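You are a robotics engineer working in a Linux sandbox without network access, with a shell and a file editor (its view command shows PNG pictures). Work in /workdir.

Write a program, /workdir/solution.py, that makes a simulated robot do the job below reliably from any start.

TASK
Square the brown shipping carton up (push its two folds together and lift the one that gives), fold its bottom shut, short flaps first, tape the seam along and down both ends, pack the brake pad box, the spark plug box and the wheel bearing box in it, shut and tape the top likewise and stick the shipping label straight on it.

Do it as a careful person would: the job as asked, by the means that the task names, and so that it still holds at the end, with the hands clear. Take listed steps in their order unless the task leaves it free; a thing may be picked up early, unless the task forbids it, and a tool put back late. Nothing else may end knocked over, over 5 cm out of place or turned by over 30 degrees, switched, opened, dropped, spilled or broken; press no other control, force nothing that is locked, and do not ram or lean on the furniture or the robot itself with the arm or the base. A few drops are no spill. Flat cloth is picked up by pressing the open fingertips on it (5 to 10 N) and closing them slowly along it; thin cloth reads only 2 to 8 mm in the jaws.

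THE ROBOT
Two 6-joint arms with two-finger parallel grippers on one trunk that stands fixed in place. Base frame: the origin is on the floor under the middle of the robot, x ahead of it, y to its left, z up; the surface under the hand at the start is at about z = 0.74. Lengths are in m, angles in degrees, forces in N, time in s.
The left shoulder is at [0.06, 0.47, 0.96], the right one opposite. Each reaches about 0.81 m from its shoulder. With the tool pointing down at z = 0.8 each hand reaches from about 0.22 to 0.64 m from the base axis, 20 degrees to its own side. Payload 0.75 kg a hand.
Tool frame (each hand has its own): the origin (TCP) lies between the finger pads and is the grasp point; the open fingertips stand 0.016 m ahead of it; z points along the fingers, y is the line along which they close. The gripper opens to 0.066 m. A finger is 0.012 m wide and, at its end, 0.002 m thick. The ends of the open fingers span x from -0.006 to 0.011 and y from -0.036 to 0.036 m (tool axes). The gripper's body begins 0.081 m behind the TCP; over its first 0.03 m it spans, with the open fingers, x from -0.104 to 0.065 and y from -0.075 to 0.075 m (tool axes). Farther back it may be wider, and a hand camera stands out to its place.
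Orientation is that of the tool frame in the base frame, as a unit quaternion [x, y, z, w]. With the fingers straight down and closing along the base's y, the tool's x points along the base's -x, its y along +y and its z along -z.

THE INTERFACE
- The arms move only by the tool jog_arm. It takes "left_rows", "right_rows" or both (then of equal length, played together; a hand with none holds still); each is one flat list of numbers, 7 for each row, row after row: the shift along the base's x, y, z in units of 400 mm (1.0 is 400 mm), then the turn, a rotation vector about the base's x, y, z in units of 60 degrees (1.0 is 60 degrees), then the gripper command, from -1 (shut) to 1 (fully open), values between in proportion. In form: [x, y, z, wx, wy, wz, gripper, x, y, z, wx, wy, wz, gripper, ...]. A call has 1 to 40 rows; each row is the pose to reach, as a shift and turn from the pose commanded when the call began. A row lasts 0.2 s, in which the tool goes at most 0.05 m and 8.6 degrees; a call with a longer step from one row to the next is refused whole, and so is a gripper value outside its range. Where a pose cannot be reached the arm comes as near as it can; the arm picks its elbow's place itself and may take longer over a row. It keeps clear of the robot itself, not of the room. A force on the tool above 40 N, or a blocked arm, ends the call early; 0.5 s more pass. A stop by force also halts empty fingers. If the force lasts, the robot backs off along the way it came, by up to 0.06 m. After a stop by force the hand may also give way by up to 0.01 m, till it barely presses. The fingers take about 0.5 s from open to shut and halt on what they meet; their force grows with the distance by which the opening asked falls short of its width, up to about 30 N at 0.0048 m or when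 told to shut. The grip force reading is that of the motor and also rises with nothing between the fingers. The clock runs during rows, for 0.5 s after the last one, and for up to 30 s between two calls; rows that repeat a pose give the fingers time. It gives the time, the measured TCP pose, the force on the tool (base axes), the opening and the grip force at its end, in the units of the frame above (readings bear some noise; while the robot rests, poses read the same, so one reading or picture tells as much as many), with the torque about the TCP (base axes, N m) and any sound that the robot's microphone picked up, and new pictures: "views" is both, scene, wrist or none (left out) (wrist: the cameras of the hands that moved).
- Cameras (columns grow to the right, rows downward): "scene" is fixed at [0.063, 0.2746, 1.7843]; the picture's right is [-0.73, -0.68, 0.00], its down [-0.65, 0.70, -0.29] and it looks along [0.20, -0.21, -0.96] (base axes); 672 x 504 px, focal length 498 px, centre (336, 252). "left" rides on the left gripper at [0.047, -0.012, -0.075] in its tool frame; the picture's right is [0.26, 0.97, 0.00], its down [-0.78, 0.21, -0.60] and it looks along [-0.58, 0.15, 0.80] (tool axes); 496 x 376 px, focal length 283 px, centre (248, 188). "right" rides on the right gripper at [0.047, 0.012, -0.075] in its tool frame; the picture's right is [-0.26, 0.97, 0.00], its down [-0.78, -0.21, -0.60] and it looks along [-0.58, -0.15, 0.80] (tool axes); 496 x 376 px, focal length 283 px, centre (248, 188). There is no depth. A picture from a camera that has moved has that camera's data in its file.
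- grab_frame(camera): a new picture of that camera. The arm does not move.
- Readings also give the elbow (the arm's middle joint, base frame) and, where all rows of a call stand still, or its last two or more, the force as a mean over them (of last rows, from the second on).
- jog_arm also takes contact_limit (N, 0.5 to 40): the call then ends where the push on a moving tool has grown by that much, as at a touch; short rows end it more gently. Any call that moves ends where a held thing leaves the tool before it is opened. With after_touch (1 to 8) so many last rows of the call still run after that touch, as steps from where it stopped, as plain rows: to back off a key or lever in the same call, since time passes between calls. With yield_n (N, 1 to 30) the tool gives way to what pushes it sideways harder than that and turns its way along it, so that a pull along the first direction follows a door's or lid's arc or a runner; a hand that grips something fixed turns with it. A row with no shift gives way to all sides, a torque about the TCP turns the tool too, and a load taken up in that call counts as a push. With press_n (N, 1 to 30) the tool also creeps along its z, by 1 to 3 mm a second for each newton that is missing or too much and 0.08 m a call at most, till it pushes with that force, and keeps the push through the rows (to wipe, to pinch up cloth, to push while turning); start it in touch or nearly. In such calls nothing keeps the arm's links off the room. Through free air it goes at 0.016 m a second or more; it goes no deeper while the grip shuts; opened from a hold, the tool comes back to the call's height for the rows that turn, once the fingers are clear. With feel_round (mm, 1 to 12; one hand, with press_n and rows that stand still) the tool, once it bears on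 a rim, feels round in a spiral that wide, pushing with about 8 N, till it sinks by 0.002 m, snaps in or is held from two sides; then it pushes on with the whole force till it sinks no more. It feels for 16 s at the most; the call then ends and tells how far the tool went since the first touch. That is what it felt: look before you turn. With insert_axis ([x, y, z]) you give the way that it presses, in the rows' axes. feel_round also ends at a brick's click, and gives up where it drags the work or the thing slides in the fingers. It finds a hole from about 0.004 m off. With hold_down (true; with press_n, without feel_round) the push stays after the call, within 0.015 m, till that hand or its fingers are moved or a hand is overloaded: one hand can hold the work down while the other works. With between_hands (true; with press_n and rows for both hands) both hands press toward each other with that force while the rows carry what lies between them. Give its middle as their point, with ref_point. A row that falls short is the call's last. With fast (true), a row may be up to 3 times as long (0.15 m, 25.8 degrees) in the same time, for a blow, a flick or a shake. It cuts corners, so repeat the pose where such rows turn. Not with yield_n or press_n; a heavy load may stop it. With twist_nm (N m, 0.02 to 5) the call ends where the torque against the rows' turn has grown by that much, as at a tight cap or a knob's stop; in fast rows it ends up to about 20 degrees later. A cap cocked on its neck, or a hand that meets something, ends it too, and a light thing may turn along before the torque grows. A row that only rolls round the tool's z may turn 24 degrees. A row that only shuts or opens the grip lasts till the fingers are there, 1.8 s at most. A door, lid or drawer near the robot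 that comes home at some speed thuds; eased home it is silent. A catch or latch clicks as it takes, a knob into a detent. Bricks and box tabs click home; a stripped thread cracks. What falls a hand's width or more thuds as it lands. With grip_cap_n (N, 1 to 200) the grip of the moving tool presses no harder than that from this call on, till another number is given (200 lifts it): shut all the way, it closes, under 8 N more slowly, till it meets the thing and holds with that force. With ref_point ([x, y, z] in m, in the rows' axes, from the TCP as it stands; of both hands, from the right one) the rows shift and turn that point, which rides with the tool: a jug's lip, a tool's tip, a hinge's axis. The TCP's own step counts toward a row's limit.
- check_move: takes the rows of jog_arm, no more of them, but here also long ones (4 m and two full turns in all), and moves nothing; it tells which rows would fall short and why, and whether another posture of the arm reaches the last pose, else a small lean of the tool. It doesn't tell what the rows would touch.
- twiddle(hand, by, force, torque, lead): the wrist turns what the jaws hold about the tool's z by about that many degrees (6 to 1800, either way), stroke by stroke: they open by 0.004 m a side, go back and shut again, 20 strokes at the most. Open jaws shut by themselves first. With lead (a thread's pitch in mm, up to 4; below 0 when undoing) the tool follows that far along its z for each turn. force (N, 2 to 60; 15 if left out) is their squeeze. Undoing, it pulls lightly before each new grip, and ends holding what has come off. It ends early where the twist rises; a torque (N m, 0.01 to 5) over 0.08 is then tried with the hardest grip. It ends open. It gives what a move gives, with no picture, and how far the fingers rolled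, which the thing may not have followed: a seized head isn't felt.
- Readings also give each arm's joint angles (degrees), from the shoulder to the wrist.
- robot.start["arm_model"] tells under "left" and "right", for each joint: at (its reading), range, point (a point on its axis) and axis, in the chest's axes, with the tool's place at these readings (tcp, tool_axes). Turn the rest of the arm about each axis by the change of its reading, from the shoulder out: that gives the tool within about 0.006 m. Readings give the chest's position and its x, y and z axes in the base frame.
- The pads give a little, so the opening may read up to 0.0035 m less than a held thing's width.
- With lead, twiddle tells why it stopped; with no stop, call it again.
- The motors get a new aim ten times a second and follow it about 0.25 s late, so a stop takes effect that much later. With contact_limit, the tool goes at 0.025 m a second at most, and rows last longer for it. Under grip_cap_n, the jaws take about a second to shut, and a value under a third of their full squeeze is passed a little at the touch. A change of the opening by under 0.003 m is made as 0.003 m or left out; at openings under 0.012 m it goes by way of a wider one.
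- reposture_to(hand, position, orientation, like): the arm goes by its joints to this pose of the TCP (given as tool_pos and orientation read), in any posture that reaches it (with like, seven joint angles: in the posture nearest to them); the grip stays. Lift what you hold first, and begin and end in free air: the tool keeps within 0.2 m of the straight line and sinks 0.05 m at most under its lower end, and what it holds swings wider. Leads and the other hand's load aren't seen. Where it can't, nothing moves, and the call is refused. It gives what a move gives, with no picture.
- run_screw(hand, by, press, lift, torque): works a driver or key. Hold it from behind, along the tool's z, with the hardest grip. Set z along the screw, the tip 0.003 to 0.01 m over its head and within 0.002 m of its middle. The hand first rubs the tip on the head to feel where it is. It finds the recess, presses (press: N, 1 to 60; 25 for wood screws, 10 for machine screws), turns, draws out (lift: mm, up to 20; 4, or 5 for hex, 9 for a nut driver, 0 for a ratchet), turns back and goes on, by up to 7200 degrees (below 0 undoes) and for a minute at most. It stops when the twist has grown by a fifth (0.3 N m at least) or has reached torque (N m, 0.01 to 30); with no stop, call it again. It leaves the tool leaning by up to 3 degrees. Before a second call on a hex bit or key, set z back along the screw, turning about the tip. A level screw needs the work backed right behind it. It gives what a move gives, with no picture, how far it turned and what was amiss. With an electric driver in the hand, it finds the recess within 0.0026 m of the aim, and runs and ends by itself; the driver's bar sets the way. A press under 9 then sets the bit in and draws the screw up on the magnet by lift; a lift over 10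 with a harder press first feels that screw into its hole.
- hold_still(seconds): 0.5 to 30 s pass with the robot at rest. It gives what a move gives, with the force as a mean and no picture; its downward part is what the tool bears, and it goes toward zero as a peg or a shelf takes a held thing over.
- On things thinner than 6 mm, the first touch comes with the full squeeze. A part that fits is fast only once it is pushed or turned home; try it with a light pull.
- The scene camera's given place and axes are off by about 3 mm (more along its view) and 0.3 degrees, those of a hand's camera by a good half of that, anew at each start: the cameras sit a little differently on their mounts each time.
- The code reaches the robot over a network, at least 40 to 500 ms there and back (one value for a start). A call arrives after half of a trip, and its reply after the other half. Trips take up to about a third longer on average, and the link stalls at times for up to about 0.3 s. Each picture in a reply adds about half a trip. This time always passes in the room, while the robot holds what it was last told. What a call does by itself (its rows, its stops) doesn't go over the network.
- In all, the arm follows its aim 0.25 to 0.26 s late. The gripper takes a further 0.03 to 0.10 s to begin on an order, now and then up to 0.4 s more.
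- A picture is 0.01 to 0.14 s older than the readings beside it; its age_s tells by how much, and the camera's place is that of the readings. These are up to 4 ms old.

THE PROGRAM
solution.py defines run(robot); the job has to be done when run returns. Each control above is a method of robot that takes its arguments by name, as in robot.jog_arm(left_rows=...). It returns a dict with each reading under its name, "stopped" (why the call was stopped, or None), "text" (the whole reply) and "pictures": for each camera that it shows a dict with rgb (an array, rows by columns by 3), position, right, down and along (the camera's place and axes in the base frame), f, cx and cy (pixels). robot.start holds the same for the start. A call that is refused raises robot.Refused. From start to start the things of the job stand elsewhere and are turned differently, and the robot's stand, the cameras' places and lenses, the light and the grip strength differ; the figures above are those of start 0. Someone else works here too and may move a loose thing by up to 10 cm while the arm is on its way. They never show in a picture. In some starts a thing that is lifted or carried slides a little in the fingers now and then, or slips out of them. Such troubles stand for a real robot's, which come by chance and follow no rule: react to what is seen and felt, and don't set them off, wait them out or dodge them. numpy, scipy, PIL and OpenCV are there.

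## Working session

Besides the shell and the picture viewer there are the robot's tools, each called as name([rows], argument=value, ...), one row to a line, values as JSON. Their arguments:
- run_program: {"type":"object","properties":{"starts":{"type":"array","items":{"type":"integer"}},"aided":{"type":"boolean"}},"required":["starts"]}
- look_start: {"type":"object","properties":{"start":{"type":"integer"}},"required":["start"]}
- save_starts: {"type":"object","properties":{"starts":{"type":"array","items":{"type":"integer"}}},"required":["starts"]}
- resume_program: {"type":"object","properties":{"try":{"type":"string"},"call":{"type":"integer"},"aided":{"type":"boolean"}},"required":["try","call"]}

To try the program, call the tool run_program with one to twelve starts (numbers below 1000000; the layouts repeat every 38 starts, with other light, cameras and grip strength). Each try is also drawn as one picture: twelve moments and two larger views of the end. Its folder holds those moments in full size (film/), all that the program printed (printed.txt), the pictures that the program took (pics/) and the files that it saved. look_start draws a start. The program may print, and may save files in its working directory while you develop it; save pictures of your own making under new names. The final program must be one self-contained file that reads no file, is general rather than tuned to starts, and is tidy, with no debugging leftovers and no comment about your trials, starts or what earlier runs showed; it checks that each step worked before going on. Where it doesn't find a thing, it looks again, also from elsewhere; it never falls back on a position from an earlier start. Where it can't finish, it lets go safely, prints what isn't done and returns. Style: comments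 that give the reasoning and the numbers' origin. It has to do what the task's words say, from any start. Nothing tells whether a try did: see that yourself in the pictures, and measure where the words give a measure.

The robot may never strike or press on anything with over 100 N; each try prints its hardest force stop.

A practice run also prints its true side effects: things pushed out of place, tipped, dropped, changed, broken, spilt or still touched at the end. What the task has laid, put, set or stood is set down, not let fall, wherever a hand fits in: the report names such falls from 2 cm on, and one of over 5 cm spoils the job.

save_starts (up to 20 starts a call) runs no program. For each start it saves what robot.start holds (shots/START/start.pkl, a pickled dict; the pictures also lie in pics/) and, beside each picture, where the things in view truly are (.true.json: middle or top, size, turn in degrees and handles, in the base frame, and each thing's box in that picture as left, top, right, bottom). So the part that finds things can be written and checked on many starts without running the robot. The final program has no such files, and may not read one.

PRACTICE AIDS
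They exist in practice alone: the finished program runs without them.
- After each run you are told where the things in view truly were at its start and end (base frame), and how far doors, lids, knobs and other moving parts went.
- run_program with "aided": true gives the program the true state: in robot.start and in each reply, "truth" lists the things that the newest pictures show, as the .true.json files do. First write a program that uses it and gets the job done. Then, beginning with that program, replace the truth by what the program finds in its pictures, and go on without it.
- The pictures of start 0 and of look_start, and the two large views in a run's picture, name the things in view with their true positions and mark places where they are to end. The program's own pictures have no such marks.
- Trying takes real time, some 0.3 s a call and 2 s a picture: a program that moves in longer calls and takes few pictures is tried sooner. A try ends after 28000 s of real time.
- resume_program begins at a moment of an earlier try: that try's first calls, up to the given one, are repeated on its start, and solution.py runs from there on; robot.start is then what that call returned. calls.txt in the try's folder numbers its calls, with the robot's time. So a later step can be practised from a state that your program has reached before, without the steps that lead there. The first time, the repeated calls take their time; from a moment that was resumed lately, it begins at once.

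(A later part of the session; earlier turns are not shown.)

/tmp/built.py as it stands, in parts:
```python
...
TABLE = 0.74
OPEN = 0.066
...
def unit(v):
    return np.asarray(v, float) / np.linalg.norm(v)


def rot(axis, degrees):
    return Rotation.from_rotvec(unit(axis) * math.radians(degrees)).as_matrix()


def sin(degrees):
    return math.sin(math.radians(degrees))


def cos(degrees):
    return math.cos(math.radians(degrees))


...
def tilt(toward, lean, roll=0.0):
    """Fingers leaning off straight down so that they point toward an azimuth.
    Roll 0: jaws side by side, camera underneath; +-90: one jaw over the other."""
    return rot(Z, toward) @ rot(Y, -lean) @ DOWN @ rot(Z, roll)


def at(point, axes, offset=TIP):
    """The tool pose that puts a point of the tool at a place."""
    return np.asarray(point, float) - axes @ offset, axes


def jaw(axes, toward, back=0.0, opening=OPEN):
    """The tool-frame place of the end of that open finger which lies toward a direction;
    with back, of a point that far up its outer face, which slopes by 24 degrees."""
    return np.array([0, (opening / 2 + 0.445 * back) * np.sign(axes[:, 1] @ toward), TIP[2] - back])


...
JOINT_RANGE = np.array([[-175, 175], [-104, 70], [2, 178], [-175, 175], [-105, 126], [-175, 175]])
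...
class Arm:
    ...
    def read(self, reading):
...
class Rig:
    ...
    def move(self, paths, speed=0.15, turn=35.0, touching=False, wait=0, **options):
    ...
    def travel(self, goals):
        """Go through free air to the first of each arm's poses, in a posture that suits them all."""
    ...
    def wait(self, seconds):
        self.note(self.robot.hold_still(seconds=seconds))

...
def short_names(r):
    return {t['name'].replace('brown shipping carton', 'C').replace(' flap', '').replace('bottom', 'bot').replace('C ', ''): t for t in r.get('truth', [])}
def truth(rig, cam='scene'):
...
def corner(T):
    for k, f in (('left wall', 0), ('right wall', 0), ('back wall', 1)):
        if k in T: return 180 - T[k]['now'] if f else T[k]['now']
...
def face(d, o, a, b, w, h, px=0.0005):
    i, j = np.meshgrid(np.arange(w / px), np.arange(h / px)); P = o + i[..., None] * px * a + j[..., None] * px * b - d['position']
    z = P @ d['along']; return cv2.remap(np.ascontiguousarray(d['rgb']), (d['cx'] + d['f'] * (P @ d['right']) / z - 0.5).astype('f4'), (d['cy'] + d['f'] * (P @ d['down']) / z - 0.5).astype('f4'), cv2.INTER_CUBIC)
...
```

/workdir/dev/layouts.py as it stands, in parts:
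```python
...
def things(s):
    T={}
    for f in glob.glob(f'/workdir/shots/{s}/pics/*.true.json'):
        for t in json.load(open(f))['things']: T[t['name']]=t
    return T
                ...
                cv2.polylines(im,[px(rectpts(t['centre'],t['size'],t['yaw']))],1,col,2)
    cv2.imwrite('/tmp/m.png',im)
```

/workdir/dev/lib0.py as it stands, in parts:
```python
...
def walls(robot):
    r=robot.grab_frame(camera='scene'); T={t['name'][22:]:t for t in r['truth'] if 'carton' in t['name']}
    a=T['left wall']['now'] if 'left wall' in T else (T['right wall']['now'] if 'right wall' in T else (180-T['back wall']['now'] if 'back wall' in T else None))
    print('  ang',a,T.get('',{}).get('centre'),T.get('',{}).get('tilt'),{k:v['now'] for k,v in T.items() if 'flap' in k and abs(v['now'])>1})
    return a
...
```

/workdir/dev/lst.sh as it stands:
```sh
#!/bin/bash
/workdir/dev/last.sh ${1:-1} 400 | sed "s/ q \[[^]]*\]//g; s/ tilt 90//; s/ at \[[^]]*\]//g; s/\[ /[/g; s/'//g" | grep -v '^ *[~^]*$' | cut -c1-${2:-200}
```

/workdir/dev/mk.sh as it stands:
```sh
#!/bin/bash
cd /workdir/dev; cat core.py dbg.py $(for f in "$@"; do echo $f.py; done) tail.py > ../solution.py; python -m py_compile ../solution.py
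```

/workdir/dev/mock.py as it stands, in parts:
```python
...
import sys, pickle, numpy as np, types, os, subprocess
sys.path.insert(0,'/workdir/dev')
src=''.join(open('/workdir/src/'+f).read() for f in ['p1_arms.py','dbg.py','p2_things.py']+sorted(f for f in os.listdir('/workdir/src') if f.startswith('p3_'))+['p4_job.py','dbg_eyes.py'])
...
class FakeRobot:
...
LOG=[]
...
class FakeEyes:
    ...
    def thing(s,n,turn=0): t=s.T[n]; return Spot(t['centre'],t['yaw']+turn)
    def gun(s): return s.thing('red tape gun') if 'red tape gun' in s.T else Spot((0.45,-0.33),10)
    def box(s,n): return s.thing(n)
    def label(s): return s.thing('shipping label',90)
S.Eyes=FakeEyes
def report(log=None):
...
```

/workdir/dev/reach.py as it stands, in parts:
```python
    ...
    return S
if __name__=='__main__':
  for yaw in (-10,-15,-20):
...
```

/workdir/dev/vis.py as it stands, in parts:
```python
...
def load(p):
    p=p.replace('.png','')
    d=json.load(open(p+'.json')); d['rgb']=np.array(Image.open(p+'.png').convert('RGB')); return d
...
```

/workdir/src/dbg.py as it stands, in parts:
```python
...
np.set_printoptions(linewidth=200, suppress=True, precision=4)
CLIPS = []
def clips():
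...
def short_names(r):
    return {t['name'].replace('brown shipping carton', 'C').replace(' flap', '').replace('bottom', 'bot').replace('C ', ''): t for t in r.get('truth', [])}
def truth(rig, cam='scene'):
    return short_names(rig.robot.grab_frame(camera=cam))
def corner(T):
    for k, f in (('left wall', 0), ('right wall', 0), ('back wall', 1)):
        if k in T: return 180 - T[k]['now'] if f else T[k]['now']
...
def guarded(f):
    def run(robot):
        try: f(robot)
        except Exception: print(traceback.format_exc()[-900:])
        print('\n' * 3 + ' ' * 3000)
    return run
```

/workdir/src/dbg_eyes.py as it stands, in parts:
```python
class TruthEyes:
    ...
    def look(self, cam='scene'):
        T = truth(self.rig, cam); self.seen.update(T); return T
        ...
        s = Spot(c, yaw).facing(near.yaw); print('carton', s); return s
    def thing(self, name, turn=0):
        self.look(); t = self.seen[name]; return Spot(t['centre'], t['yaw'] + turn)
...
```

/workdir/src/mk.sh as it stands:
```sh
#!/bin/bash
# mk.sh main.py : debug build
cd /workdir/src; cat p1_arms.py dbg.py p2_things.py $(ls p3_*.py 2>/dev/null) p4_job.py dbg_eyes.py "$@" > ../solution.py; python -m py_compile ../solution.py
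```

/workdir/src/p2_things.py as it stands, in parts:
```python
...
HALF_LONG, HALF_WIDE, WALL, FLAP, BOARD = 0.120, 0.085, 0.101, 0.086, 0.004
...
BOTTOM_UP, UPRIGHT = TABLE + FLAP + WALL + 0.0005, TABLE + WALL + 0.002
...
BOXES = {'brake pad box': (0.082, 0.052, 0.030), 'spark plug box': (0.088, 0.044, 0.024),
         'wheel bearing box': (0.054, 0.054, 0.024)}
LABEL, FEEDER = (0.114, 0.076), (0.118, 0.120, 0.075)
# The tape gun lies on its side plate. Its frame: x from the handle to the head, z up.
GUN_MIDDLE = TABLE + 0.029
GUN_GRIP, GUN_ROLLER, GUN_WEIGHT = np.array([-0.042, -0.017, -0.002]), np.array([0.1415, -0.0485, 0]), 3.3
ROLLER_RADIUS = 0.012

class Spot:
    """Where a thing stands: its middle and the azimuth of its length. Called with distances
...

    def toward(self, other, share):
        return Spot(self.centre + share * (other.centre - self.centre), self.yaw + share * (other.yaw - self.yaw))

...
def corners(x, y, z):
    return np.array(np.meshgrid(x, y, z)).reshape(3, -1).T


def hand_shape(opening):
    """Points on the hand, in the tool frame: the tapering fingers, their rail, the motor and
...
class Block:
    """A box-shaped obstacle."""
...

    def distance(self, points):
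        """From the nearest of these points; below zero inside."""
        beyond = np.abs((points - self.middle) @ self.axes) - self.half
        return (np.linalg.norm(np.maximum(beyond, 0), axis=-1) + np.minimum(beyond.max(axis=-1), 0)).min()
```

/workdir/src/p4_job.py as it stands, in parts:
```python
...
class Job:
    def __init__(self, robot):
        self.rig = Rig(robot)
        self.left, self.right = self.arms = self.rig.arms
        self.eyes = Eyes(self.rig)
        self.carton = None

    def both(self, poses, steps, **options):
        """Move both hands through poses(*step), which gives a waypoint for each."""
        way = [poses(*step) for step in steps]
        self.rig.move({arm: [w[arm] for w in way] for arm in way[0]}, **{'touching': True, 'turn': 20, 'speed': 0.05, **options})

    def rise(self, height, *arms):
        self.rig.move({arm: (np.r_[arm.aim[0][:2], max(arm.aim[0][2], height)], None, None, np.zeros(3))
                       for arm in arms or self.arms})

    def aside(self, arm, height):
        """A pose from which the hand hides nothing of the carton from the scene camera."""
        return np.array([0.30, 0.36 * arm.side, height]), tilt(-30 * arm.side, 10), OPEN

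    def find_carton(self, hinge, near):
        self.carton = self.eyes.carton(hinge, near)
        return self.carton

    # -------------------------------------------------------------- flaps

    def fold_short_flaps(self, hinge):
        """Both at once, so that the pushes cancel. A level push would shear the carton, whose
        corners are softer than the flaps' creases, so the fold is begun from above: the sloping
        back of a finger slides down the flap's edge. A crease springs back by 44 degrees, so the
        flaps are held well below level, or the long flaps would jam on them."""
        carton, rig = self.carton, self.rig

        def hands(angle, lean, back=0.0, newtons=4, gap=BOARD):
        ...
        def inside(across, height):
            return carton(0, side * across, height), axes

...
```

```bash
cd /workdir; python - <<'E'
s=open('src/p2_things.py').read()
s=s.replace('''    def distance(self, points):
        """From the nearest of these points; below zero inside."""
        beyond = np.abs((points - self.middle) @ self.axes) - self.half
        return (np.linalg.norm(np.maximum(beyond, 0), axis=-1) + np.minimum(beyond.max(axis=-1), 0)).min()
''','''    def distance(self, points):
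        """From the nearest of these points; below zero inside."""
        beyond = np.abs((points - self.middle) @ self.axes) - self.half
        return (np.linalg.norm(np.maximum(beyond, 0), axis=-1) + np.minimum(beyond.max(axis=-1), 0)).min()


def blocks(name, spot):
    """The room that a thing takes up."""
    if name in BOXES:
        return [Block(spot, *BOXES[name][:2], TABLE + BOXES[name][2])]
    if name == 'label':
        return [Block(spot, *LABEL, TABLE + FEEDER[2], TABLE + FEEDER[2] - 0.002),
                Block(spot.moved(FEEDER_BEHIND), *FEEDER[:2], TABLE + FEEDER[2])]
    top = 2 * GUN_MIDDLE - TABLE
    return [Block(spot.moved(-0.089, -0.017), 0.128, 0.024, GUN_MIDDLE + 0.013), Block(spot.moved(0.12, -0.03), 0.07, 0.066, top)] + [
        Block(spot.moved(*GUN_HUB, turn), 0.104, 0.058, top) for turn in (0, 60, 120)]


def clearance(points, obstacles):
    return min(block.distance(points) for block in obstacles)


def hand_points(pos, axes, opening=OPEN, *_):
    return pos + hand_shape(opening) @ axes.T
''')
s=s.replace('''    def toward(self, other, share):''','''    def moved(self, along, across=0.0, turn=0.0):
        return Spot(self(along, across, 0), self.yaw + turn)

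    def toward(self, other, share):''')
s=s.replace('''LABEL, FEEDER = (0.114, 0.076), (0.118, 0.120, 0.075)''','''FLAT_SPAN, FLAT_DEPTH = HALF_LONG + HALF_WIDE, WALL / 2 + FLAP     # half its size while it lies flat
LABEL, FEEDER, FEEDER_BEHIND = (0.114, 0.076), (0.118, 0.120, 0.075), 0.026''')
s=s.replace('''ROLLER_RADIUS = 0.012''','''GUN_HUB, ROLLER_RADIUS = (0.037, 0.008), 0.012
PLATFORM = (Spot((-0.14, 0), 0), 0.6, 1.6, 0.83)     # the robot's own, as Block takes it''')
open('src/p2_things.py','w').write(s)

s=open('src/p4_job.py').read()
s=s.replace('''    # -------------------------------------------------------------- flaps
''','''    def park(self, *arms):
        """From here the arms hide nothing on the table from the scene camera."""
        self.rig.travel({arm: (np.array([0.22, 0.58 * arm.side, 1.05]), tilt(35 * arm.side, 0), OPEN) for arm in arms or self.arms})

    def obstacles(self, *but):
        return [block for name, spot in self.things.items() if name not in but for block in blocks(name, spot)]

    # -------------------------------------------------------------- squaring

    def in_folds(self, edge, corner, tipped, lean_left, lean_right, pitch, newtons, outside=0.0, raised=(0, 0)):
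        """Poses with the outer fingertips in the grooves of the two folds, pushing toward each other.
        Edge is the middle of the carton's far edge, over which it is tipped; corner is the angle
        between its walls. The grip is 10 mm on the near side of the middle, so that edge stays down."""
        frame = rot(Z, edge.yaw + 90) @ rot(Y, tipped)
        diagonal = np.array([0, -2 * HALF_LONG - 2 * HALF_WIDE * cos(corner), 2 * HALF_WIDE * sin(corner)])
        fold = edge(diagonal[1] / 2, 0, TABLE) + frame @ [-FLAT_DEPTH - 0.010, 0, 0.003]
        poses = {}
        for arm, place, lean, up in zip(self.arms, (fold, fold + frame @ diagonal), (lean_left, lean_right), raised):
            axes = frame @ tilt(-90 * arm.side, lean, -90 * arm.side) @ rot(Y, -pitch)
            inward = arm.side * frame @ unit(diagonal)
            point = place - outside * inward + up * cos(tipped) * Z
            poses[arm] = (*at(point, axes, jaw(axes, -inward)), OPEN, newtons * inward)
        return poses

    def room_to_square(self, flat):
        """The place near the flat carton's own at which the hands get at both folds."""
        obstacles, origin = self.obstacles(), Spot((0, 0), 0)
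        steps = [(2, 0, 22, 18, 0, 0, 0.02), (22, 0, 30, 22, 0, 0)]
        hands = np.vstack([hand_points(*pose) for step in steps for pose in self.in_folds(origin.moved(0, FLAT_DEPTH), *step).values()])
        hands = hands[hands[:, 2] < TABLE + 0.11]
        board = np.vstack([corners(np.linspace(-1, 1, 21), [-1, 1], [0]), corners([-1, 1], np.linspace(-1, 1, 15), [0])])
        board = board * [FLAT_SPAN, FLAT_DEPTH, 0] + (TABLE + 0.005) * Z

        def placed(spot, points):
            return spot.centre + points @ rot(Z, spot.yaw).T

        def cost(spot):
            edge = placed(spot, board)
            short = (max(0, 0.012 - clearance(placed(spot, hands), obstacles))
                     + max(0, 0.010 - clearance(np.vstack([edge, placed(flat.toward(spot, 0.5), board)]), obstacles))
                     + max(0, edge[:, 0].max() - farthest) + max(0, 0.18 - edge[:, 0].min()))
            moved = np.linalg.norm(spot.centre - flat.centre) + 0.002 * abs(spot.yaw - flat.yaw)
            return short + 0.03 * moved + 0.003 * (moved > 0) + 0.0005 * max(0, abs(spot.yaw + 90) - 10)

        farthest = max(0.56, placed(flat, board)[:, 0].max())       # the leaflet's stand begins at 0.59
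        self.cost = cost  # DEBUG
        return min((Spot(flat.centre + [dx, dy, 0], flat.yaw + turn) for dx in np.arange(-4, 3) * 0.025
                    for dy in np.arange(-6, 7) * 0.012 for turn in np.arange(-3, 4) * 7), key=cost)

    def slide_flat(self, start, goal):
        """The pads grip the board better than the table does, as long as the hands are upright."""
        def on_top(spot, height, newtons):
            return {arm: (*at(spot(-0.12 * arm.side, 0, TABLE + height), tilt(spot.yaw + 90, 0)), OPEN, -newtons * Z) for arm in self.arms}

        self.rig.travel(on_top(start, 0.12, 0))
        self.rig.place(on_top(start, 0.03, 0))
        self.both(on_top, [(start, 0.01, 0), (start, 0.01, 6)], speed=0.03)
        self.both(on_top, [(goal, 0.01, 6), (goal, 0.01, 0), (goal, 0.03, 0)], speed=0.04, turn=10)
        self.rise(TABLE + 0.15)

    def square_up(self, flat):
        """Push the folds together while lifting the right one, stand the carton on its top flaps,
        and squeeze it on past square, for its creases spring back by a third."""
        rig, start = self.rig, flat.moved(0, FLAT_DEPTH)

        def beside(outside, raised):
            return self.in_folds(start, 2, 0, 22, 18, 0, 0, outside, raised)

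        rig.travel(beside(0.02, (0.13, 0.13)))
        rig.place(beside(0.02, (0.015, 0.012)), speed=0.1)
        rig.move(beside(0.02, (-0.008, -0.016)), speed=0.02, touching=True)
        # Where the fingertips read when they are on the table tells their true height.
        table = [(arm.pos + arm.axes @ jaw(arm.axes, arm.side * Y))[2] - TABLE for arm in self.arms]
        print('table', np.round(table, 4))  # DEBUG
        raised = (table[0], table[1])
        for outside in (0.016, 0.012, 0.008, 0.004):
            rig.move(beside(outside, raised), speed=0.02)

        def hold(edge, *step):
            return self.in_folds(edge, *step, 0.0, raised)

        def edge(x, y=-0.005, yaw=-90):
            return Spot((x, y), yaw)

        for steps in ([(start, 2, 0, 22, 18, 0, 0), (start, 2, 0, 22, 18, 0, 14), (start, 8, 0, 24, 20, 0, 14)],
                      [(start, 16, 0, 27, 22, 0, 13), (start, 22, 0, 30, 22, 0, 12)],
                      [(start.toward(edge(0.44), 0.1), 26, 10, 35, 24, 0, 10), (start.toward(edge(0.44), 0.5), 30, 20, 42, 28, 5, 9)],
                      [(edge(0.44), 36, 30, 52, 36, 10, 7), (edge(0.435), 43, 40, 65, 48, 15, 5)],
                      [(edge(0.43), 50, 50, 78, 60, 20, 4), (edge(0.425), 56, 60, 90, 70, 25, 3)],
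                      [(edge(0.42), 60, 70, 96, 74, 30, 3), (edge(0.41), 61, 80, 100, 75, 35, 3), (edge(0.40), 62, 90, 100, 75, 40, 3)],
                      [(edge(0.355, 0.02, -105), 70, 90, 105, 65, 40, 3), (edge(0.33, 0.03, -115), 90, 90, 115, 50, 40, 3)],
                      [(edge(0.33, 0.035, -120), 105, 90, 122, 42, 40, 3), (edge(0.335, 0.035, -125), 120, 90, 130, 35, 40, 3),
                       (edge(0.335, 0.035, -127), 132, 90, 133, 32, 40, 4)]):
            self.both(hold, steps)
            self.check(steps[-1][1:3])  # DEBUG
        rig.wait(3)
        self.both(hold, [(edge(0.335, 0.035, yaw), corner, 90, 130, 35, 40, 0) for corner, yaw in ((105, -120), (80, -113), (40, -100))])
        self.rise(BOTTOM_UP + FLAP + 0.06)
        self.check('squared')  # DEBUG

    # -------------------------------------------------------------- flaps
''')
s=s.replace("        self.carton = None\n","        self.carton = None\n        self.things = {}\n")
open('src/p4_job.py','w').write(s)
E
cat > /tmp/t2.py <<'E'
import sys,time; sys.path.insert(0,'/workdir/dev')
from mock import *
def flat_of(T):
    for k,d in (('',0.085),(' back wall',-0.085),(' left wall',0.12),(' right wall',-0.12)):
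        n='brown shipping carton'+k
        if n in T:
            yaw=next(T[m]['yaw'] for m in ('brown shipping carton','brown shipping carton inside') if m in T)
            return Spot(T[n]['centre'],yaw).moved(d)
def known(T):
    o={n:Spot(T[n]['centre'],T[n]['yaw']) for n in BOXES}; o['label']=Spot(T['shipping label']['centre'],T['shipping label']['yaw']+90)
    if 'red tape gun' in T: o['gun']=Spot(T['red tape gun']['centre'],T['red tape gun']['yaw'])
    return o
if __name__=='__main__':
  for s in range(38):
    T=things(s)
    try: flat=flat_of(T); assert flat
    except Exception: print(s,'no carton'); continue
    j=Job(FakeRobot(s)); r=j.rig; j.things=known(T); t=time.time(); g=j.room_to_square(flat); t=time.time()-t
    j.park(); LOG.clear(); j.square_up(g)
    out=''
    for k in (0,1):
        H=[hand_points(*l[1][k][:2]) for l in LOG]; d=[(clearance(h,blocks(n,sp)),n[:5],i) for i,h in enumerate(H) for n,sp in j.things.items()]; m=min(d)
        q=np.array([l[1][k][2] for l in LOG]); room=np.minimum(q-JOINT_RANGE[:,0],JOINT_RANGE[:,1]-q)
        out+=' | %3.0f %s@%d room %.0f j%d'%(m[0]*1000,m[1],m[2],room.min(),room.min(0).argmin())
    print(s,'gun' in j.things,flat,'%.3f'%j.cost(flat),'->',np.round((g.centre-flat.centre)[:2]*1000),g.yaw-flat.yaw,'%.3f'%j.cost(g),out,'%.1fs'%t if s<3 else '')
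  report()
E
python /tmp/t2.py 2>&1 | grep -v ^table
```

```text
Traceback (most recent call last):
  File "/tmp/t2.py", line 2, in <module>
    from mock import *
  File "/workdir/dev/mock.py", line 6, in <module>
    import built as S
  File "/tmp/built.py", line 398, in <module>
    PLATFORM = (Spot((-0.14, 0), 0), 0.6, 1.6, 0.83)     # the robot's own, as Block takes it
                ^^^^
NameError: name 'Spot' is not defined
```

```bash
cd /workdir; sed -i '/^PLATFORM = /d' src/p2_things.py; python - <<'E'
s=open('/workdir/src/p2_things.py').read()
s=s.replace('''def blocks(name, spot):''','''PLATFORM = Block(Spot((-0.14, 0), 0), 0.6, 1.6, 0.83)      # the robot's own


def blocks(name, spot):''')
open('/workdir/src/p2_things.py','w').write(s)
E
python /tmp/t2.py 2>&1 | grep -v ^table
```

```text
0 True (0.3442,0.0329,-59.0) 0.098 -> [25. 72.] -14.0 0.026  |  12 brake@59 room 34 j2 |   8 gun@38 room 13 j4 0.3s
1 True (0.3580,-0.0300,-90.0) 0.000 -> [0. 0.] 0.0 0.000  |  11 label@59 room 34 j2 |  16 gun@36 room 13 j4 0.3s
2 True (0.4389,0.0587,-73.0) 0.024 -> [  0. -24.] -21.0 0.005  |  21 spark@57 room 34 j1 |  11 gun@36 room 13 j4 0.3s
3 False (0.3676,0.0427,-74.0) 0.031 -> [-25.  48.] -14.0 0.006  |  11 brake@60 room 34 j2 |   7 wheel@39 room 13 j4 
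4 True (0.4080,-0.0800,-90.0) 0.000 -> [0. 0.] 0.0 0.000  |  12 label@62 room 32 j1 |  16 gun@39 room 13 j4 
5 True (0.4222,-0.0664,-79.0) 0.001 -> [0. 0.] 0.0 0.001  |  11 brake@40 room 34 j2 |  12 gun@38 room 13 j4 
6 True (0.4443,0.0690,-81.0) 0.017 -> [-25.   0.] -14.0 0.005  |  13 brake@40 room 34 j2 |  11 gun@38 room 13 j4 
7 True (0.4580,-0.0300,-90.0) 0.000 -> [0. 0.] 0.0 0.000  |  13 label@36 room 30 j1 |  16 gun@38 room 13 j4 
8 True (0.4580,0.0200,-90.0) 0.005 -> [  0. -12.] 0.0 0.003  |  11 brake@37 room 33 j1 |  14 gun@35 room 13 j4 
9 False (0.3807,0.0859,-78.0) 0.014 -> [0. 0.] -14.0 0.004  |  21 brake@40 room 34 j2 |  50 wheel@40 room 13 j4 
10 False (0.3580,-0.0300,-90.0) 0.001 -> [0. 0.] 0.0 0.001  |  11 label@59 room 34 j2 |  73 wheel@36 room 13 j4 
11 False (0.4759,0.0045,-84.0) 0.006 -> [  0. -24.] 0.0 0.004  |  13 label@36 room 32 j1 | 153 wheel@74 room 13 j4 
12 True (0.4580,0.0700,-90.0) 0.000 -> [0. 0.] 0.0 0.000  |  13 label@38 room 34 j2 |  16 gun@40 room 13 j4 
13 False (0.4095,0.0934,-111.0) 0.016 -> [  0. -12.] 21.0 0.005  |   8 spark@40 room 34 j2 |  17 wheel@40 room 13 j4 
14 True (0.4080,0.0200,-90.0) 0.000 -> [0. 0.] 0.0 0.000  |  13 label@34 room 34 j2 |  16 gun@36 room 13 j4 
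15 False (0.3811,0.0105,-96.0) 0.011 -> [  0. -24.] 0.0 0.004  |  12 label@34 room 34 j2 |  62 wheel@35 room 13 j4 
16 False (0.4569,-0.0771,-70.0) 0.005 -> [25.  0.] -14.0 0.005  |  39 brake@41 room 26 j1 |  87 wheel@41 room 13 j4 
17 True (0.4473,0.0588,-108.0) 0.016 -> [ 0. 12.] 7.0 0.015  |   0 label@39 room 30 j1 |  18 wheel@41 room 13 j4 
18 True (0.3580,0.0200,-90.0) 0.002 -> [0. 0.] 0.0 0.002  |   3 spark@36 room 34 j2 |  16 gun@36 room 13 j4 
19 True (0.4646,-0.0237,-95.0) 0.025 -> [-75.   0.] 14.0 0.006  |  30 spark@56 room 34 j2 |  25 wheel@37 room 13 j4 
20 False (0.4931,-0.1118,-77.0) 0.002 -> [0. 0.] 0.0 0.002  |  28 brake@76 room 25 j1 | 151 wheel@83 room 13 j4 
21 True (0.3580,0.0200,-90.0) 0.000 -> [0. 0.] 0.0 0.000  |  13 label@34 room 34 j2 |  16 gun@36 room 13 j4 
22 True (0.4580,0.0700,-90.0) 0.021 -> [-25. -48.] 0.0 0.005  |   9 brake@37 room 34 j2 |  14 gun@41 room 13 j4 
23 True (0.4580,0.0941,-88.0) 0.002 -> [0. 0.] 0.0 0.002  |  33 label@60 room 34 j2 |  32 gun@41 room 13 j4 
24 True (0.3999,-0.1410,-65.0) 0.019 -> [-50.  24.] -21.0 0.006  |  19 label@91 room 34 j2 |  13 gun@39 room 13 j4 
25 False (0.4082,-0.0492,-98.0) 0.007 -> [  0. -12.] 0.0 0.004  |   5 spark@38 room 29 j1 |   6 wheel@38 room 13 j4 
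26 True (0.4080,0.0700,-90.0) 0.000 -> [0. 0.] 0.0 0.000  |  13 label@37 room 34 j2 |  16 gun@39 room 13 j4 
27 True (0.4080,-0.0300,-90.0) 0.000 -> [0. 0.] 0.0 0.000  |  13 label@35 room 34 j2 |  16 gun@37 room 13 j4 
28 True (0.4438,-0.0334,-101.0) 0.001 -> [0. 0.] 0.0 0.001  |  38 label@37 room 25 j1 |  35 gun@37 room 13 j4 
29 True (0.4611,0.0022,-94.0) 0.008 -> [  0. -24.] 0.0 0.004  |   8 brake@37 room 28 j1 |  36 gun@37 room 13 j4 
30 True (0.4447,-0.0459,-102.0) 0.011 -> [ 0. 12.] 7.0 0.004  |  29 spark@37 room 29 j1 |  22 gun@40 room 13 j4 
31 True (0.4213,-0.0284,-109.0) 0.016 -> [-50.   0.] 7.0 0.006  |  11 brake@36 room 34 j1 |   6 wheel@36 room 13 j4 
32 False (0.4045,-0.0520,-91.0) 0.003 -> [0. 0.] 0.0 0.003  |  43 label@69 room 34 j1 |  15 wheel@45 room 13 j4 
33 True (0.4580,0.1200,-90.0) 0.000 -> [0. 0.] 0.0 0.000  |  10 spark@42 room 34 j2 |  16 gun@42 room 13 j4 
34 True (0.3991,-0.0498,-94.0) 0.000 -> [0. 0.] 0.0 0.000  |  32 spark@37 room 33 j1 |  33 wheel@37 room 13 j4 
35 False (0.3680,-0.0410,-90.0) 0.012 -> [-25.  24.] 7.0 0.006  |  26 brake@59 room 34 j2 |   3 wheel@37 room 13 j4 
36 True (0.4184,0.0133,-85.0) 0.016 -> [0. 0.] -7.0 0.003  |  10 brake@55 room 34 j2 |  17 gun@42 room 13 j4 
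37 True (0.4580,0.0700,-90.0) 0.021 -> [-25. -48.] 0.0 0.005  |   7 brake@37 room 34 j2 |  14 gun@41 room 13 j4 
             n 144 | L room   34 (j2 @137) reach 0.421 plat 0.105@137 jump 20 | R room   13 (j4 @143) reach 0.588 plat 0.186@49 jump 8 | hands 0.149@120
```

```bash
cd /workdir; python - <<'E'
s=open('src/p4_job.py').read()
s=s.replace('''        return min((Spot(flat.centre + [dx, dy, 0], flat.yaw + turn) for dx in np.arange(-4, 3) * 0.025
                    for dy in np.arange(-6, 7) * 0.012 for turn in np.arange(-3, 4) * 7), key=cost)''','''        return min((Spot(flat.centre + [dx, dy, 0], yaw) for dx in np.arange(-5, 4) * 0.025
                    for dy in np.arange(-7, 8) * 0.012 for yaw in [flat.yaw, *range(-104, -75, 7)]), key=cost)''')
open('src/p4_job.py','w').write(s)
s=open('src/dbg_eyes.py').read()
s=s.replace('''    def thing(self, name, turn=0):''','''    def survey(self):
        T = self.look(); o = {n: Spot(T[n]['centre'], T[n]['yaw']) for n in BOXES if n in T}
        for n, m, turn in (('label', 'shipping label', 90), ('gun', 'red tape gun', 0)):
            if m in T: o[n] = Spot(T[m]['centre'], T[m]['yaw'] + turn)
        return o
    def flat(self):
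        T = self.look(); s = Spot(T['C']['centre'], T['C']['yaw']).moved(0.085); print('flat', s, corner(T)); return s
    def thing(self, name, turn=0):''')
s=s.replace("def truth(rig","def truth(rig")
open('src/dbg_eyes.py','w').write(s)
s=open('src/dbg.py').read()
s=s.replace('''    return short_names(rig.robot.grab_frame(camera=cam))''','''    r = rig.robot.grab_frame(camera=cam); SHOTS.append((cam, np.asarray(r['pictures'][cam]['position']).tolist(), int(np.asarray(r['pictures'][cam]['rgb'], int).sum()), r.get('truth')))
    return short_names(r)''').replace("CLIPS = []","CLIPS = []; SHOTS = []").replace("        print('\\n' * 3","        pickle.dump(SHOTS, open('truths.pkl', 'wb')); print('\\n' * 3")
open('src/dbg.py','w').write(s)
E
python /tmp/t2.py 2>&1 | grep -v ^table | awk '$1==0||$1==17||$1==24||$1==2||$1==19'
cat > /tmp/main.py <<'E'
@guarded
def run(robot):
    j=Job(robot); rig=j.rig
    j.park(); j.things=j.eyes.survey(); flat=j.eyes.flat(); goal=j.room_to_square(flat); print('goal',goal,round(j.cost(goal),3))
    if np.linalg.norm(goal.centre-flat.centre)+abs(goal.yaw-flat.yaw)>0:
        j.slide_flat(flat,goal); j.park(); flat=j.eyes.flat()
    j.square_up(flat); j.park(); j.find_carton(BOTTOM_UP,Spot((0.38,0),-90))
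E
src/mk.sh /tmp/main.py
```

```text
0 True (0.3442,0.0329,-59.0) 0.098 -> [50. 60.] -38.0 0.008  |  13 label@39 room 34 j2 |  15 gun@39 room 13 j4 0.4s
2 True (0.4389,0.0587,-73.0) 0.024 -> [-50.  12.] -3.0 0.008  |  22 spark@58 room 34 j2 |  25 gun@38 room 13 j4 0.4s
17 True (0.4473,0.0588,-108.0) 0.016 -> [25. 12.] 25.0 0.013  |  34 label@59 room 34 j2 |   9 gun@38 room 13 j4 
19 True (0.4646,-0.0237,-95.0) 0.025 -> [-75.   0.] 12.0 0.006  |  22 spark@56 room 34 j2 |  17 wheel@37 room 13 j4 
24 True (0.3999,-0.1410,-65.0) 0.019 -> [-25.   0.] -32.0 0.006  |  17 brake@42 room 26 j1 |  14 wheel@42 room 13 j4 
```

run_program(starts=[0,19], aided=true)

```text
start 0: the program ran to its end; ended at 10 s after 4 calls; force stops 0; side effects: none; picture: runs/069_start0/film.png
truly, at the start (base frame, m): brake pad box middle [0.339, 0.373, 0.755], turned 102.0 degrees; brown shipping carton inside top [0.262, 0.083, 0.828], turned -59.0 degrees; spark plug box middle [0.229, 0.303, 0.752], turned -72.0 degrees; wheel bearing box middle [0.249, -0.267, 0.752], turned -99.0 degrees; shipping label middle [0.52, 0.364, 0.815], turned -82.0 degrees; label feeder middle [0.546, 0.367, 0.777], turned -82.0 degrees; brown shipping carton front bottom flap middle [0.22, 0.058, 0.742], turned to 0.0 degrees (shut 90.0, open 0.0); brown shipping carton back bottom flap middle [0.307, -0.088, 0.752], turned to 0.0 degrees (shut 90.0, open 0.0); brown shipping carton left bottom flap middle [0.206, 0.09, 0.749], turned to 0.0 degrees (shut 90.0, open 0.0); brown shipping carton back wall middle [0.388, -0.04, 0.752], turned to 178.0 degrees (shut 90.0, open 0.0); brown shipping carton left wall middle [0.283, 0.136, 0.749], turned to 2.0 degrees (shut 90.0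, open 0.0); brown shipping carton front top flap middle [0.381, 0.154, 0.742], turned to 0.0 degrees (shut 90.0, open 0.0); brown shipping carton back top flap middle [0.468, 0.008, 0.752], turned to 0.0 degrees (shut 90.0, open 0.0); brown shipping carton left top flap middle [0.36, 0.182, 0.749], turned to 0.0 degrees (shut 90.0, open 0.0); red tape gun middle [0.389, -0.254, 0.769], turned 22.0 degrees
truly, at the end (base frame, m): brake pad box middle [0.339, 0.373, 0.755], turned 102.0 degrees; brown shipping carton inside top [0.262, 0.083, 0.828], turned -59.0 degrees; spark plug box middle [0.229, 0.303, 0.752], turned -72.0 degrees; wheel bearing box middle [0.249, -0.267, 0.752], turned -99.0 degrees; shipping label middle [0.52, 0.364, 0.815], turned -82.0 degrees
truly, parts that move: brown shipping carton front bottom flap turns from 90 (shut) to 0 (open) degrees: 0 at the start, 0 to 0 on the way, 0 at the end; brown shipping carton back bottom flap turns from 90 (shut) to 0 (open) degrees: 0 at the start, 0 to 0 on the way, 0 at the end; brown shipping carton left bottom flap turns from 90 (shut) to 0 (open) degrees: 0 at the start, 0 to 0 on the way, 0 at the end; brown shipping carton back wall turns from 90 (shut) to 0 (open) degrees: 178 at the start, 178 to 178 on the way, 178 at the end; brown shipping carton left wall turns from 90 (shut) to 0 (open) degrees: 2 at the start, 2 to 2 on the way, 2 at the end; brown shipping carton front top flap turns from 90 (shut) to 0 (open) degrees: 0 at the start, 0 to 0 on the way, 0 at the end; brown shipping carton back top flap turns from 90 (shut) to 0 (open) degrees: 0 at the start, 0 to 0 on the way, 0 at the end; brown shipping carton left top flap turns from 90 (shut) to 0 (open) degrees: 0 at the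 start, 0 to 0 on the way, 0 at the end

start 19: the program ran to its end; ended at 95 s after 43 calls; force stops 0; side effects: none; picture: runs/069_start19/film.png
truly, at the start (base frame, m): brown shipping carton middle [0.472, 0.061, 0.742], turned -95.0 degrees; brake pad box middle [0.472, 0.379, 0.755], turned 12.0 degrees; brown shipping carton inside top [0.427, 0.065, 0.828], turned -95.0 degrees; spark plug box middle [0.432, 0.237, 0.752], turned 8.0 degrees; wheel bearing box middle [0.352, -0.304, 0.752], turned -72.0 degrees; shipping label middle [0.637, 0.376, 0.815], turned -71.0 degrees; brown shipping carton back bottom flap middle [0.365, -0.101, 0.752], turned to 0.0 degrees (shut 90.0, open 0.0); brown shipping carton back wall middle [0.458, -0.108, 0.752], turned to 178.0 degrees (shut 90.0, open 0.0); brown shipping carton front bottom flap middle [0.378, 0.069, 0.742], turned to 0.0 degrees (shut 90.0, open 0.0); brown shipping carton left bottom flap middle [0.385, 0.103, 0.749], turned to 0.0 degrees (shut 90.0, open 0.0); brown shipping carton left wall middle [0.475, 0.096, 0.749], turned to 2.0 degrees (shut 90.0, open 0.0); brown shipping carton back top flap middle [0.552, -0.116, 0.752], turned to 0.0 degrees (shut 90.0, open 0.0); brown shipping carton front top flap middle [0.565, 0.053, 0.742], turned to 0.0 degrees (shut 90.0, open 0.0); brown shipping carton left top flap middle [0.564, 0.089, 0.749], turned to 0.0 degrees (shut 90.0, open 0.0); red tape gun middle [0.577, -0.31, 0.769], turned 22.0 degrees
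truly, at the end (base frame, m): brown shipping carton middle [0.377, 0.069, 0.753], turned -66.0 degrees; brake pad box middle [0.472, 0.379, 0.755], turned 12.0 degrees; spark plug box middle [0.432, 0.238, 0.752], turned 7.0 degrees; wheel bearing box middle [0.352, -0.304, 0.752], turned -72.0 degrees; shipping label middle [0.637, 0.376, 0.815], turned -71.0 degrees
truly, parts that move: brown shipping carton back bottom flap turns from 90 (shut) to 0 (open) degrees: 0 at the start, 0 to 0 on the way, 0 at the end; brown shipping carton back wall turns from 90 (shut) to 0 (open) degrees: 178 at the start, 45 to 178 on the way, 114.4 at the end; brown shipping carton front bottom flap turns from 90 (shut) to 0 (open) degrees: 0 at the start, 0 to 1.2 on the way, 1.2 at the end; brown shipping carton left bottom flap turns from 90 (shut) to 0 (open) degrees: 0 at the start, 0 to 0 on the way, 0 at the end; brown shipping carton left wall turns from 90 (shut) to 0 (open) degrees: 2 at the start, 2 to 135 on the way, 65.6 at the end; brown shipping carton back top flap turns from 90 (shut) to 0 (open) degrees: 0 at the start, -0.1 to 0.1 on the way, 0.1 at the end; brown shipping carton front top flap turns from 90 (shut) to 0 (open) degrees: 0 at the start, 0 to 3.1 on the way, 1.6 at the end; brown shipping carton left top flap turns from 90 (shut) to 0 (open) degrees: 0 at the start, 0 to 0 on the way, 0 at the end
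```

```bash
cd /workdir; cat dev/last.sh; dev/lst.sh 2 200
```

```text
#!/bin/bash
# last.sh [n]: printed text of the newest run(s)
for d in $(ls -d /workdir/runs/* | tail -${1:-1}); do echo "== $d"; grep -v '^ *$' $d/printed.txt | sed 's/  */ /g' | cut -c1-${2:-260}; done
== /workdir/runs/069_start0
Traceback (most recent call last):
 File "solution.py", line 377, in run
 try: f(robot)
 File "solution.py", line 925, in run
 j.park(); j.things=j.eyes.survey(); flat=j.eyes.flat(); goal=j.room_to_square(flat); print(goal,goal,round(j.cost(goal),3))
 File "solution.py", line 888, in flat
 T = self.look(); s = Spot(T[C][centre], T[C][yaw]).moved(0.085); print(flat, s, corner(T)); return s
KeyError: C
== /workdir/runs/069_start19
flat (0.4646,-0.0237,-95.0) None
goal (0.4646,-0.0597,-95.0) 0.004
flat (0.4661,-0.0535,-96.0) None
table [0.0023 0.0006]
-- (8, 0) l lag [-2 -1 0] F [10 12 1] r lag [4 -2 6] F [4 -12 -3]
 t 51.9 ang 6.3 [0.475, 0.03, 0.742] yaw -97.0 tilt 0 {} 
-- (22, 0) l lag [-3 -1 0] F [9 11 -2] r lag [3 -1 5] F [-3 -14 -1]
 t 53.9 ang 20.4 [0.476, 0.026, 0.742] yaw -97.0 tilt 0 {} 
-- (30, 20) l lag [6 9 3] F [6 2 -4] r lag [4 -6 4] F [7 -4 -2]
 t 57.2 ang 42.4 [0.395, 0.037, 0.774] yaw -92.0 tilt 12 {} 
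-- (43, 40) l lag [2 2 4] F [1 2 -2] r lag [5 -6 1] F [-5 -5 1]
 t 61.1 ang 46.7 [0.328, 0.057, 0.818] yaw -89.0 tilt 34 {} 
-- (56, 60) l lag [0 0 3] F [3 1 -5] r lag [3 -3 4] F [6 0 -2]
 t 64.3 ang 58.3 [0.357, 0.046, 0.828] yaw -91.0 tilt 30 {} 
-- (62, 90) l lag [0 1 2] F [-6 3 1] r lag [2 -5 -1] F [-8 -5 1]
 t 67.7 ang 71.1 [0.441, 0.054, 0.824] yaw -77.0 tilt 31 {} 
-- (90, 90) l lag [-7 -7 0] F [2 5 0] r lag [-4 4 -7] F [-6 -10 8]
 t 71.6 ang 94.6 [0.432, 0.035, 0.809] yaw -76.0 tilt 33 {front top: 3} 
-- (132, 90) l lag [-31 -23 -16] F [2 16 8] r lag [-12 0 -18] F [-2 -8 9]
 t 74.5 ang 135.0 [0.442, 0.019, 0.825] yaw -80.0 tilt 44 {} 
-- squared l lag [0 0 0] F [0 0 -4] r lag [0 0 0] F [-8 -5 -3]
 t 84.6 ang 65.6 [0.377, 0.069, 0.753] yaw -66.0 tilt 5 {} 
 t 94.7 ang None [0.377, 0.069, 0.753] yaw -66.0 tilt 5 {} 
carton (0.3400,0.0430,-66.0)
```

View /workdir/runs/069_start19/film.png

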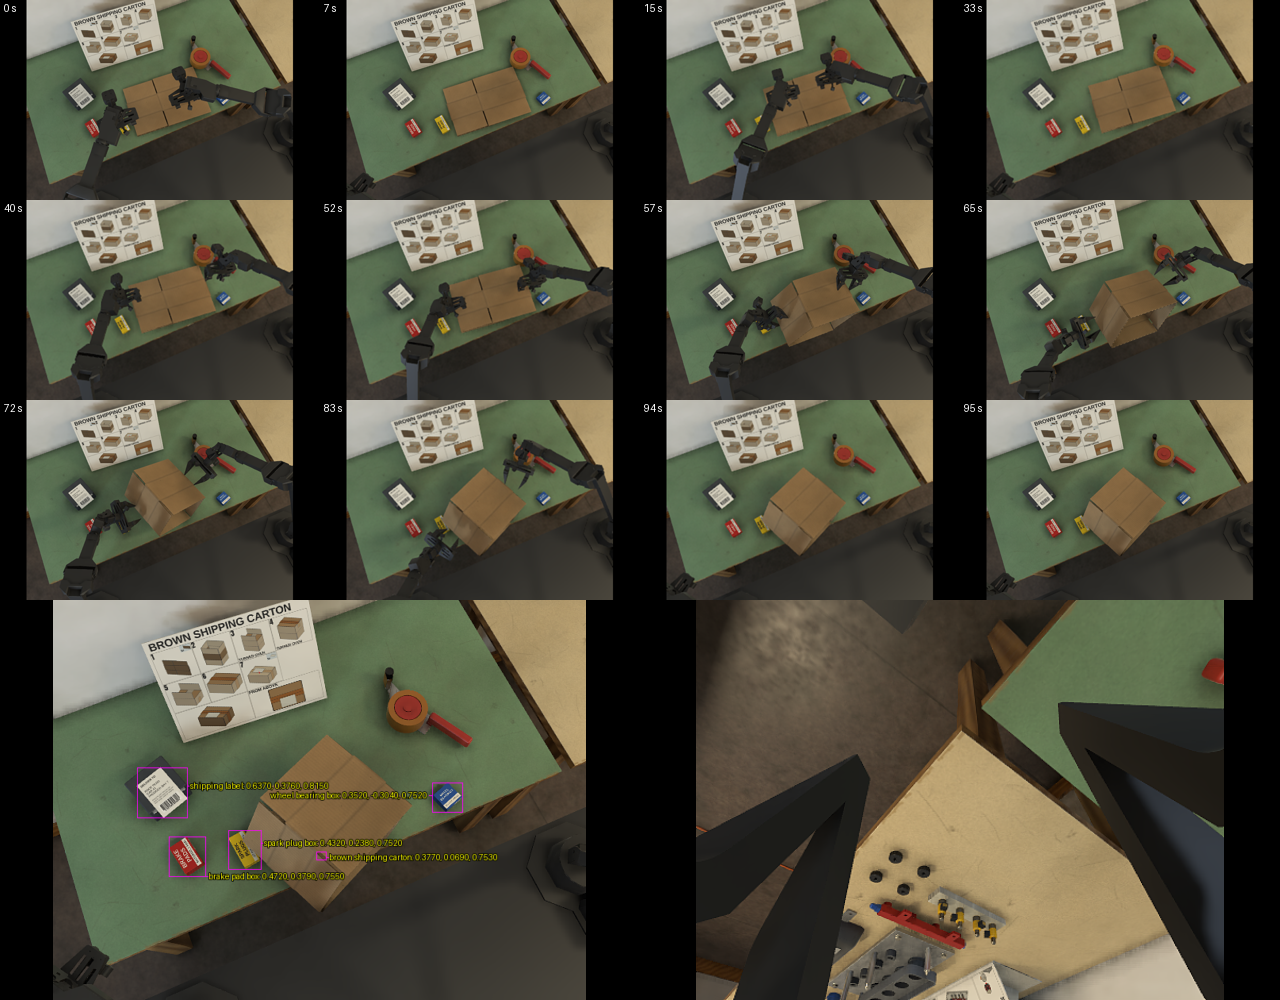

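```bash
cd /workdir
python - <<'E'
import sys; sys.path.insert(0,'/workdir/dev')
from mock import *
import cv2
ims=[]
for s in range(38):
    d=pickle.load(open(f'/workdir/shots/{s}/start.pkl','rb'))['pictures']['scene']; d={k:np.array(v) if k!='f' else v for k,v in d.items()}
    im=face(d,np.array([0.85,0.7,0.74]),-Y,-X,1.4,0.8,0.005)[...,::-1].copy()
    for x in (0.2,0.3): cv2.line(im,(0,int((0.85-x)/.005)),(280,int((0.85-x)/.005)),(255,255,0) if x==0.2 else (0,255,255))
    cv2.putText(im,str(s),(3,14),0,0.5,(0,0,255),2); ims.append(im)
ims+=[ims[0]*0]*4
cv2.imwrite('/tmp/m.png',np.vstack([np.hstack(ims[i:i+6]) for i in range(0,42,6)]))
E
```

```text
(no output)
```

View /tmp/m.png

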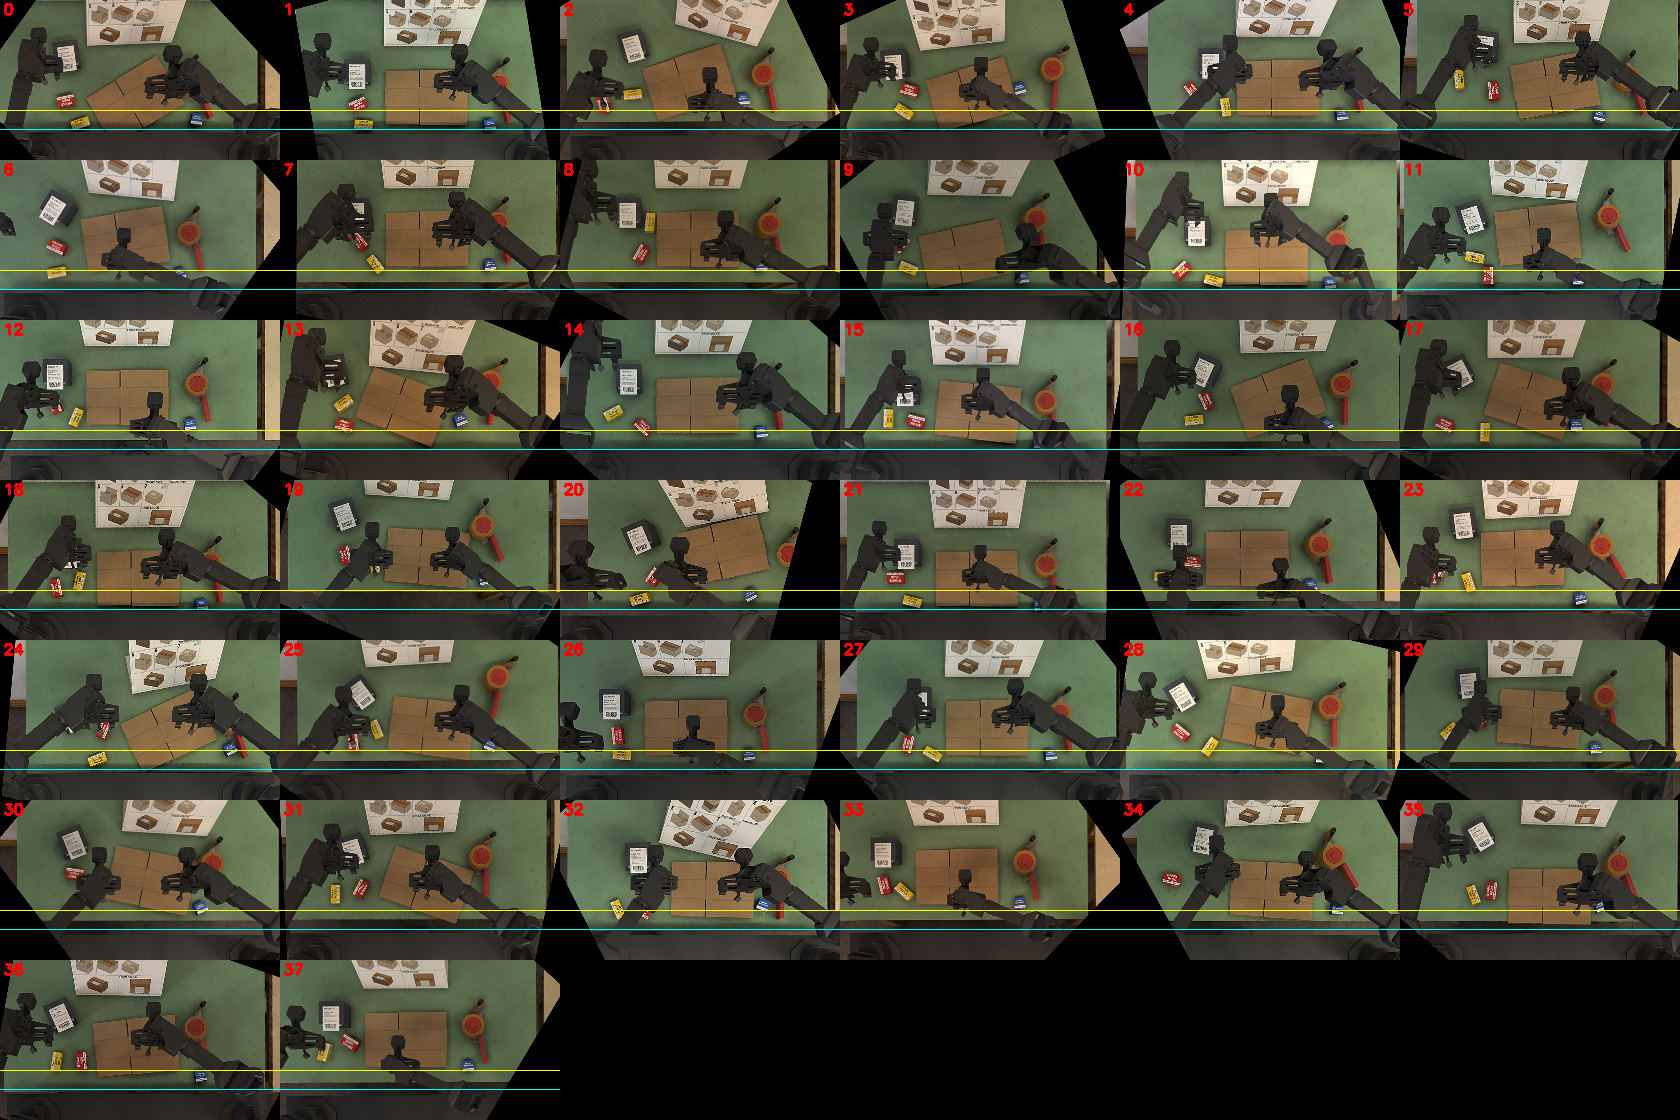

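```bash
cd /workdir; python - <<'E'
import sys; sys.path.insert(0,'/workdir/dev')
from mock import *
import cv2
out=[]
for s in range(38):
    d=pickle.load(open(f'/workdir/shots/{s}/start.pkl','rb'))['pictures']['scene']; d={k:np.array(v) if k!='f' else v for k,v in d.items()}
    im=face(d,np.array([0.5,0.5,0.74]),-Y,-X,1.0,0.4,0.002).astype(float); im=cv2.GaussianBlur(im,(0,0),1)
    g=(im[...,1]>1.12*im[...,0])&(im[...,1]>1.12*im[...,2])&(im[...,1]>30)
    e=np.array([0.5-0.002*(np.nonzero(g[:,i])[0].max()+1) if g[:,i].any() else np.nan for i in range(g.shape[1])])
    out.append('%d:%.3f/%.3f'%(s,np.nanpercentile(e[:250],20),np.nanpercentile(e[250:],20)))
print(' '.join(out))
print(open('/workdir/shots/0/pics/000_scene.json').read()[:400])
for s in (0,1,2,3,19,20): d=pickle.load(open(f'/workdir/shots/{s}/start.pkl','rb'))['pictures']['scene']; print(np.round(d['position'],2),np.round(d['along'],2),d['f'],np.array(d['rgb']).shape)
E
```

```text
0:0.194/0.196 1:0.180/0.182 2:0.258/0.310 3:0.208/0.216 4:0.200/0.204 5:0.204/0.202 6:0.206/0.206 7:0.248/0.252 8:0.246/0.248 9:0.196/0.200 10:0.212/0.212 11:0.196/0.202 12:0.252/0.256 13:0.330/0.312 14:0.206/0.210 15:0.204/0.206 16:0.244/0.252 17:0.200/0.200 18:0.194/0.198 19:0.298/0.300 20:0.206/0.210 21:0.192/0.192 22:0.252/0.250 23:0.212/0.226 24:0.190/0.196 25:0.252/0.258 26:0.202/0.203 27:0.200/0.202 28:0.204/0.208 29:0.246/0.250 30:0.254/0.256 31:0.258/0.264 32:0.198/0.200 33:nan/0.352 34:0.248/0.252 35:0.250/0.252 36:0.198/0.200 37:0.242/0.248
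{"position": [0.063, 0.2746, 1.7843], "right": [-0.7299, -0.6836, 0.0], "down": [-0.6547, 0.6991, -0.2875], "along": [0.1965, -0.2098, -0.9578], "f": 497.7, "cx": 336.0, "cy": 252.0, "age_s": 0.047}
[0.06 0.27 1.78] [ 0.2  -0.21 -0.96] 497.7 (504, 672, 3)
[0.18 0.18 1.83] [ 0.02 -0.16 -0.99] 495.9 (504, 672, 3)
[0.17 0.07 1.85] [ 0.16  0.11 -0.98] 486.1 (504, 672, 3)
[0.05 0.   2.09] [ 0.21  0.1  -0.97] 692.4 (504, 672, 3)
[0.06 0.18 2.14] [ 0.28 -0.12 -0.95] 692.4 (504, 672, 3)
[ 0.27 -0.35  1.75] [ 0.11  0.39 -0.92] 506.0 (504, 672, 3)
numpy/lib/_nanfunctions_impl.py:1406: RuntimeWarning: All-NaN slice encountered
  return _nanquantile_unchecked(
```

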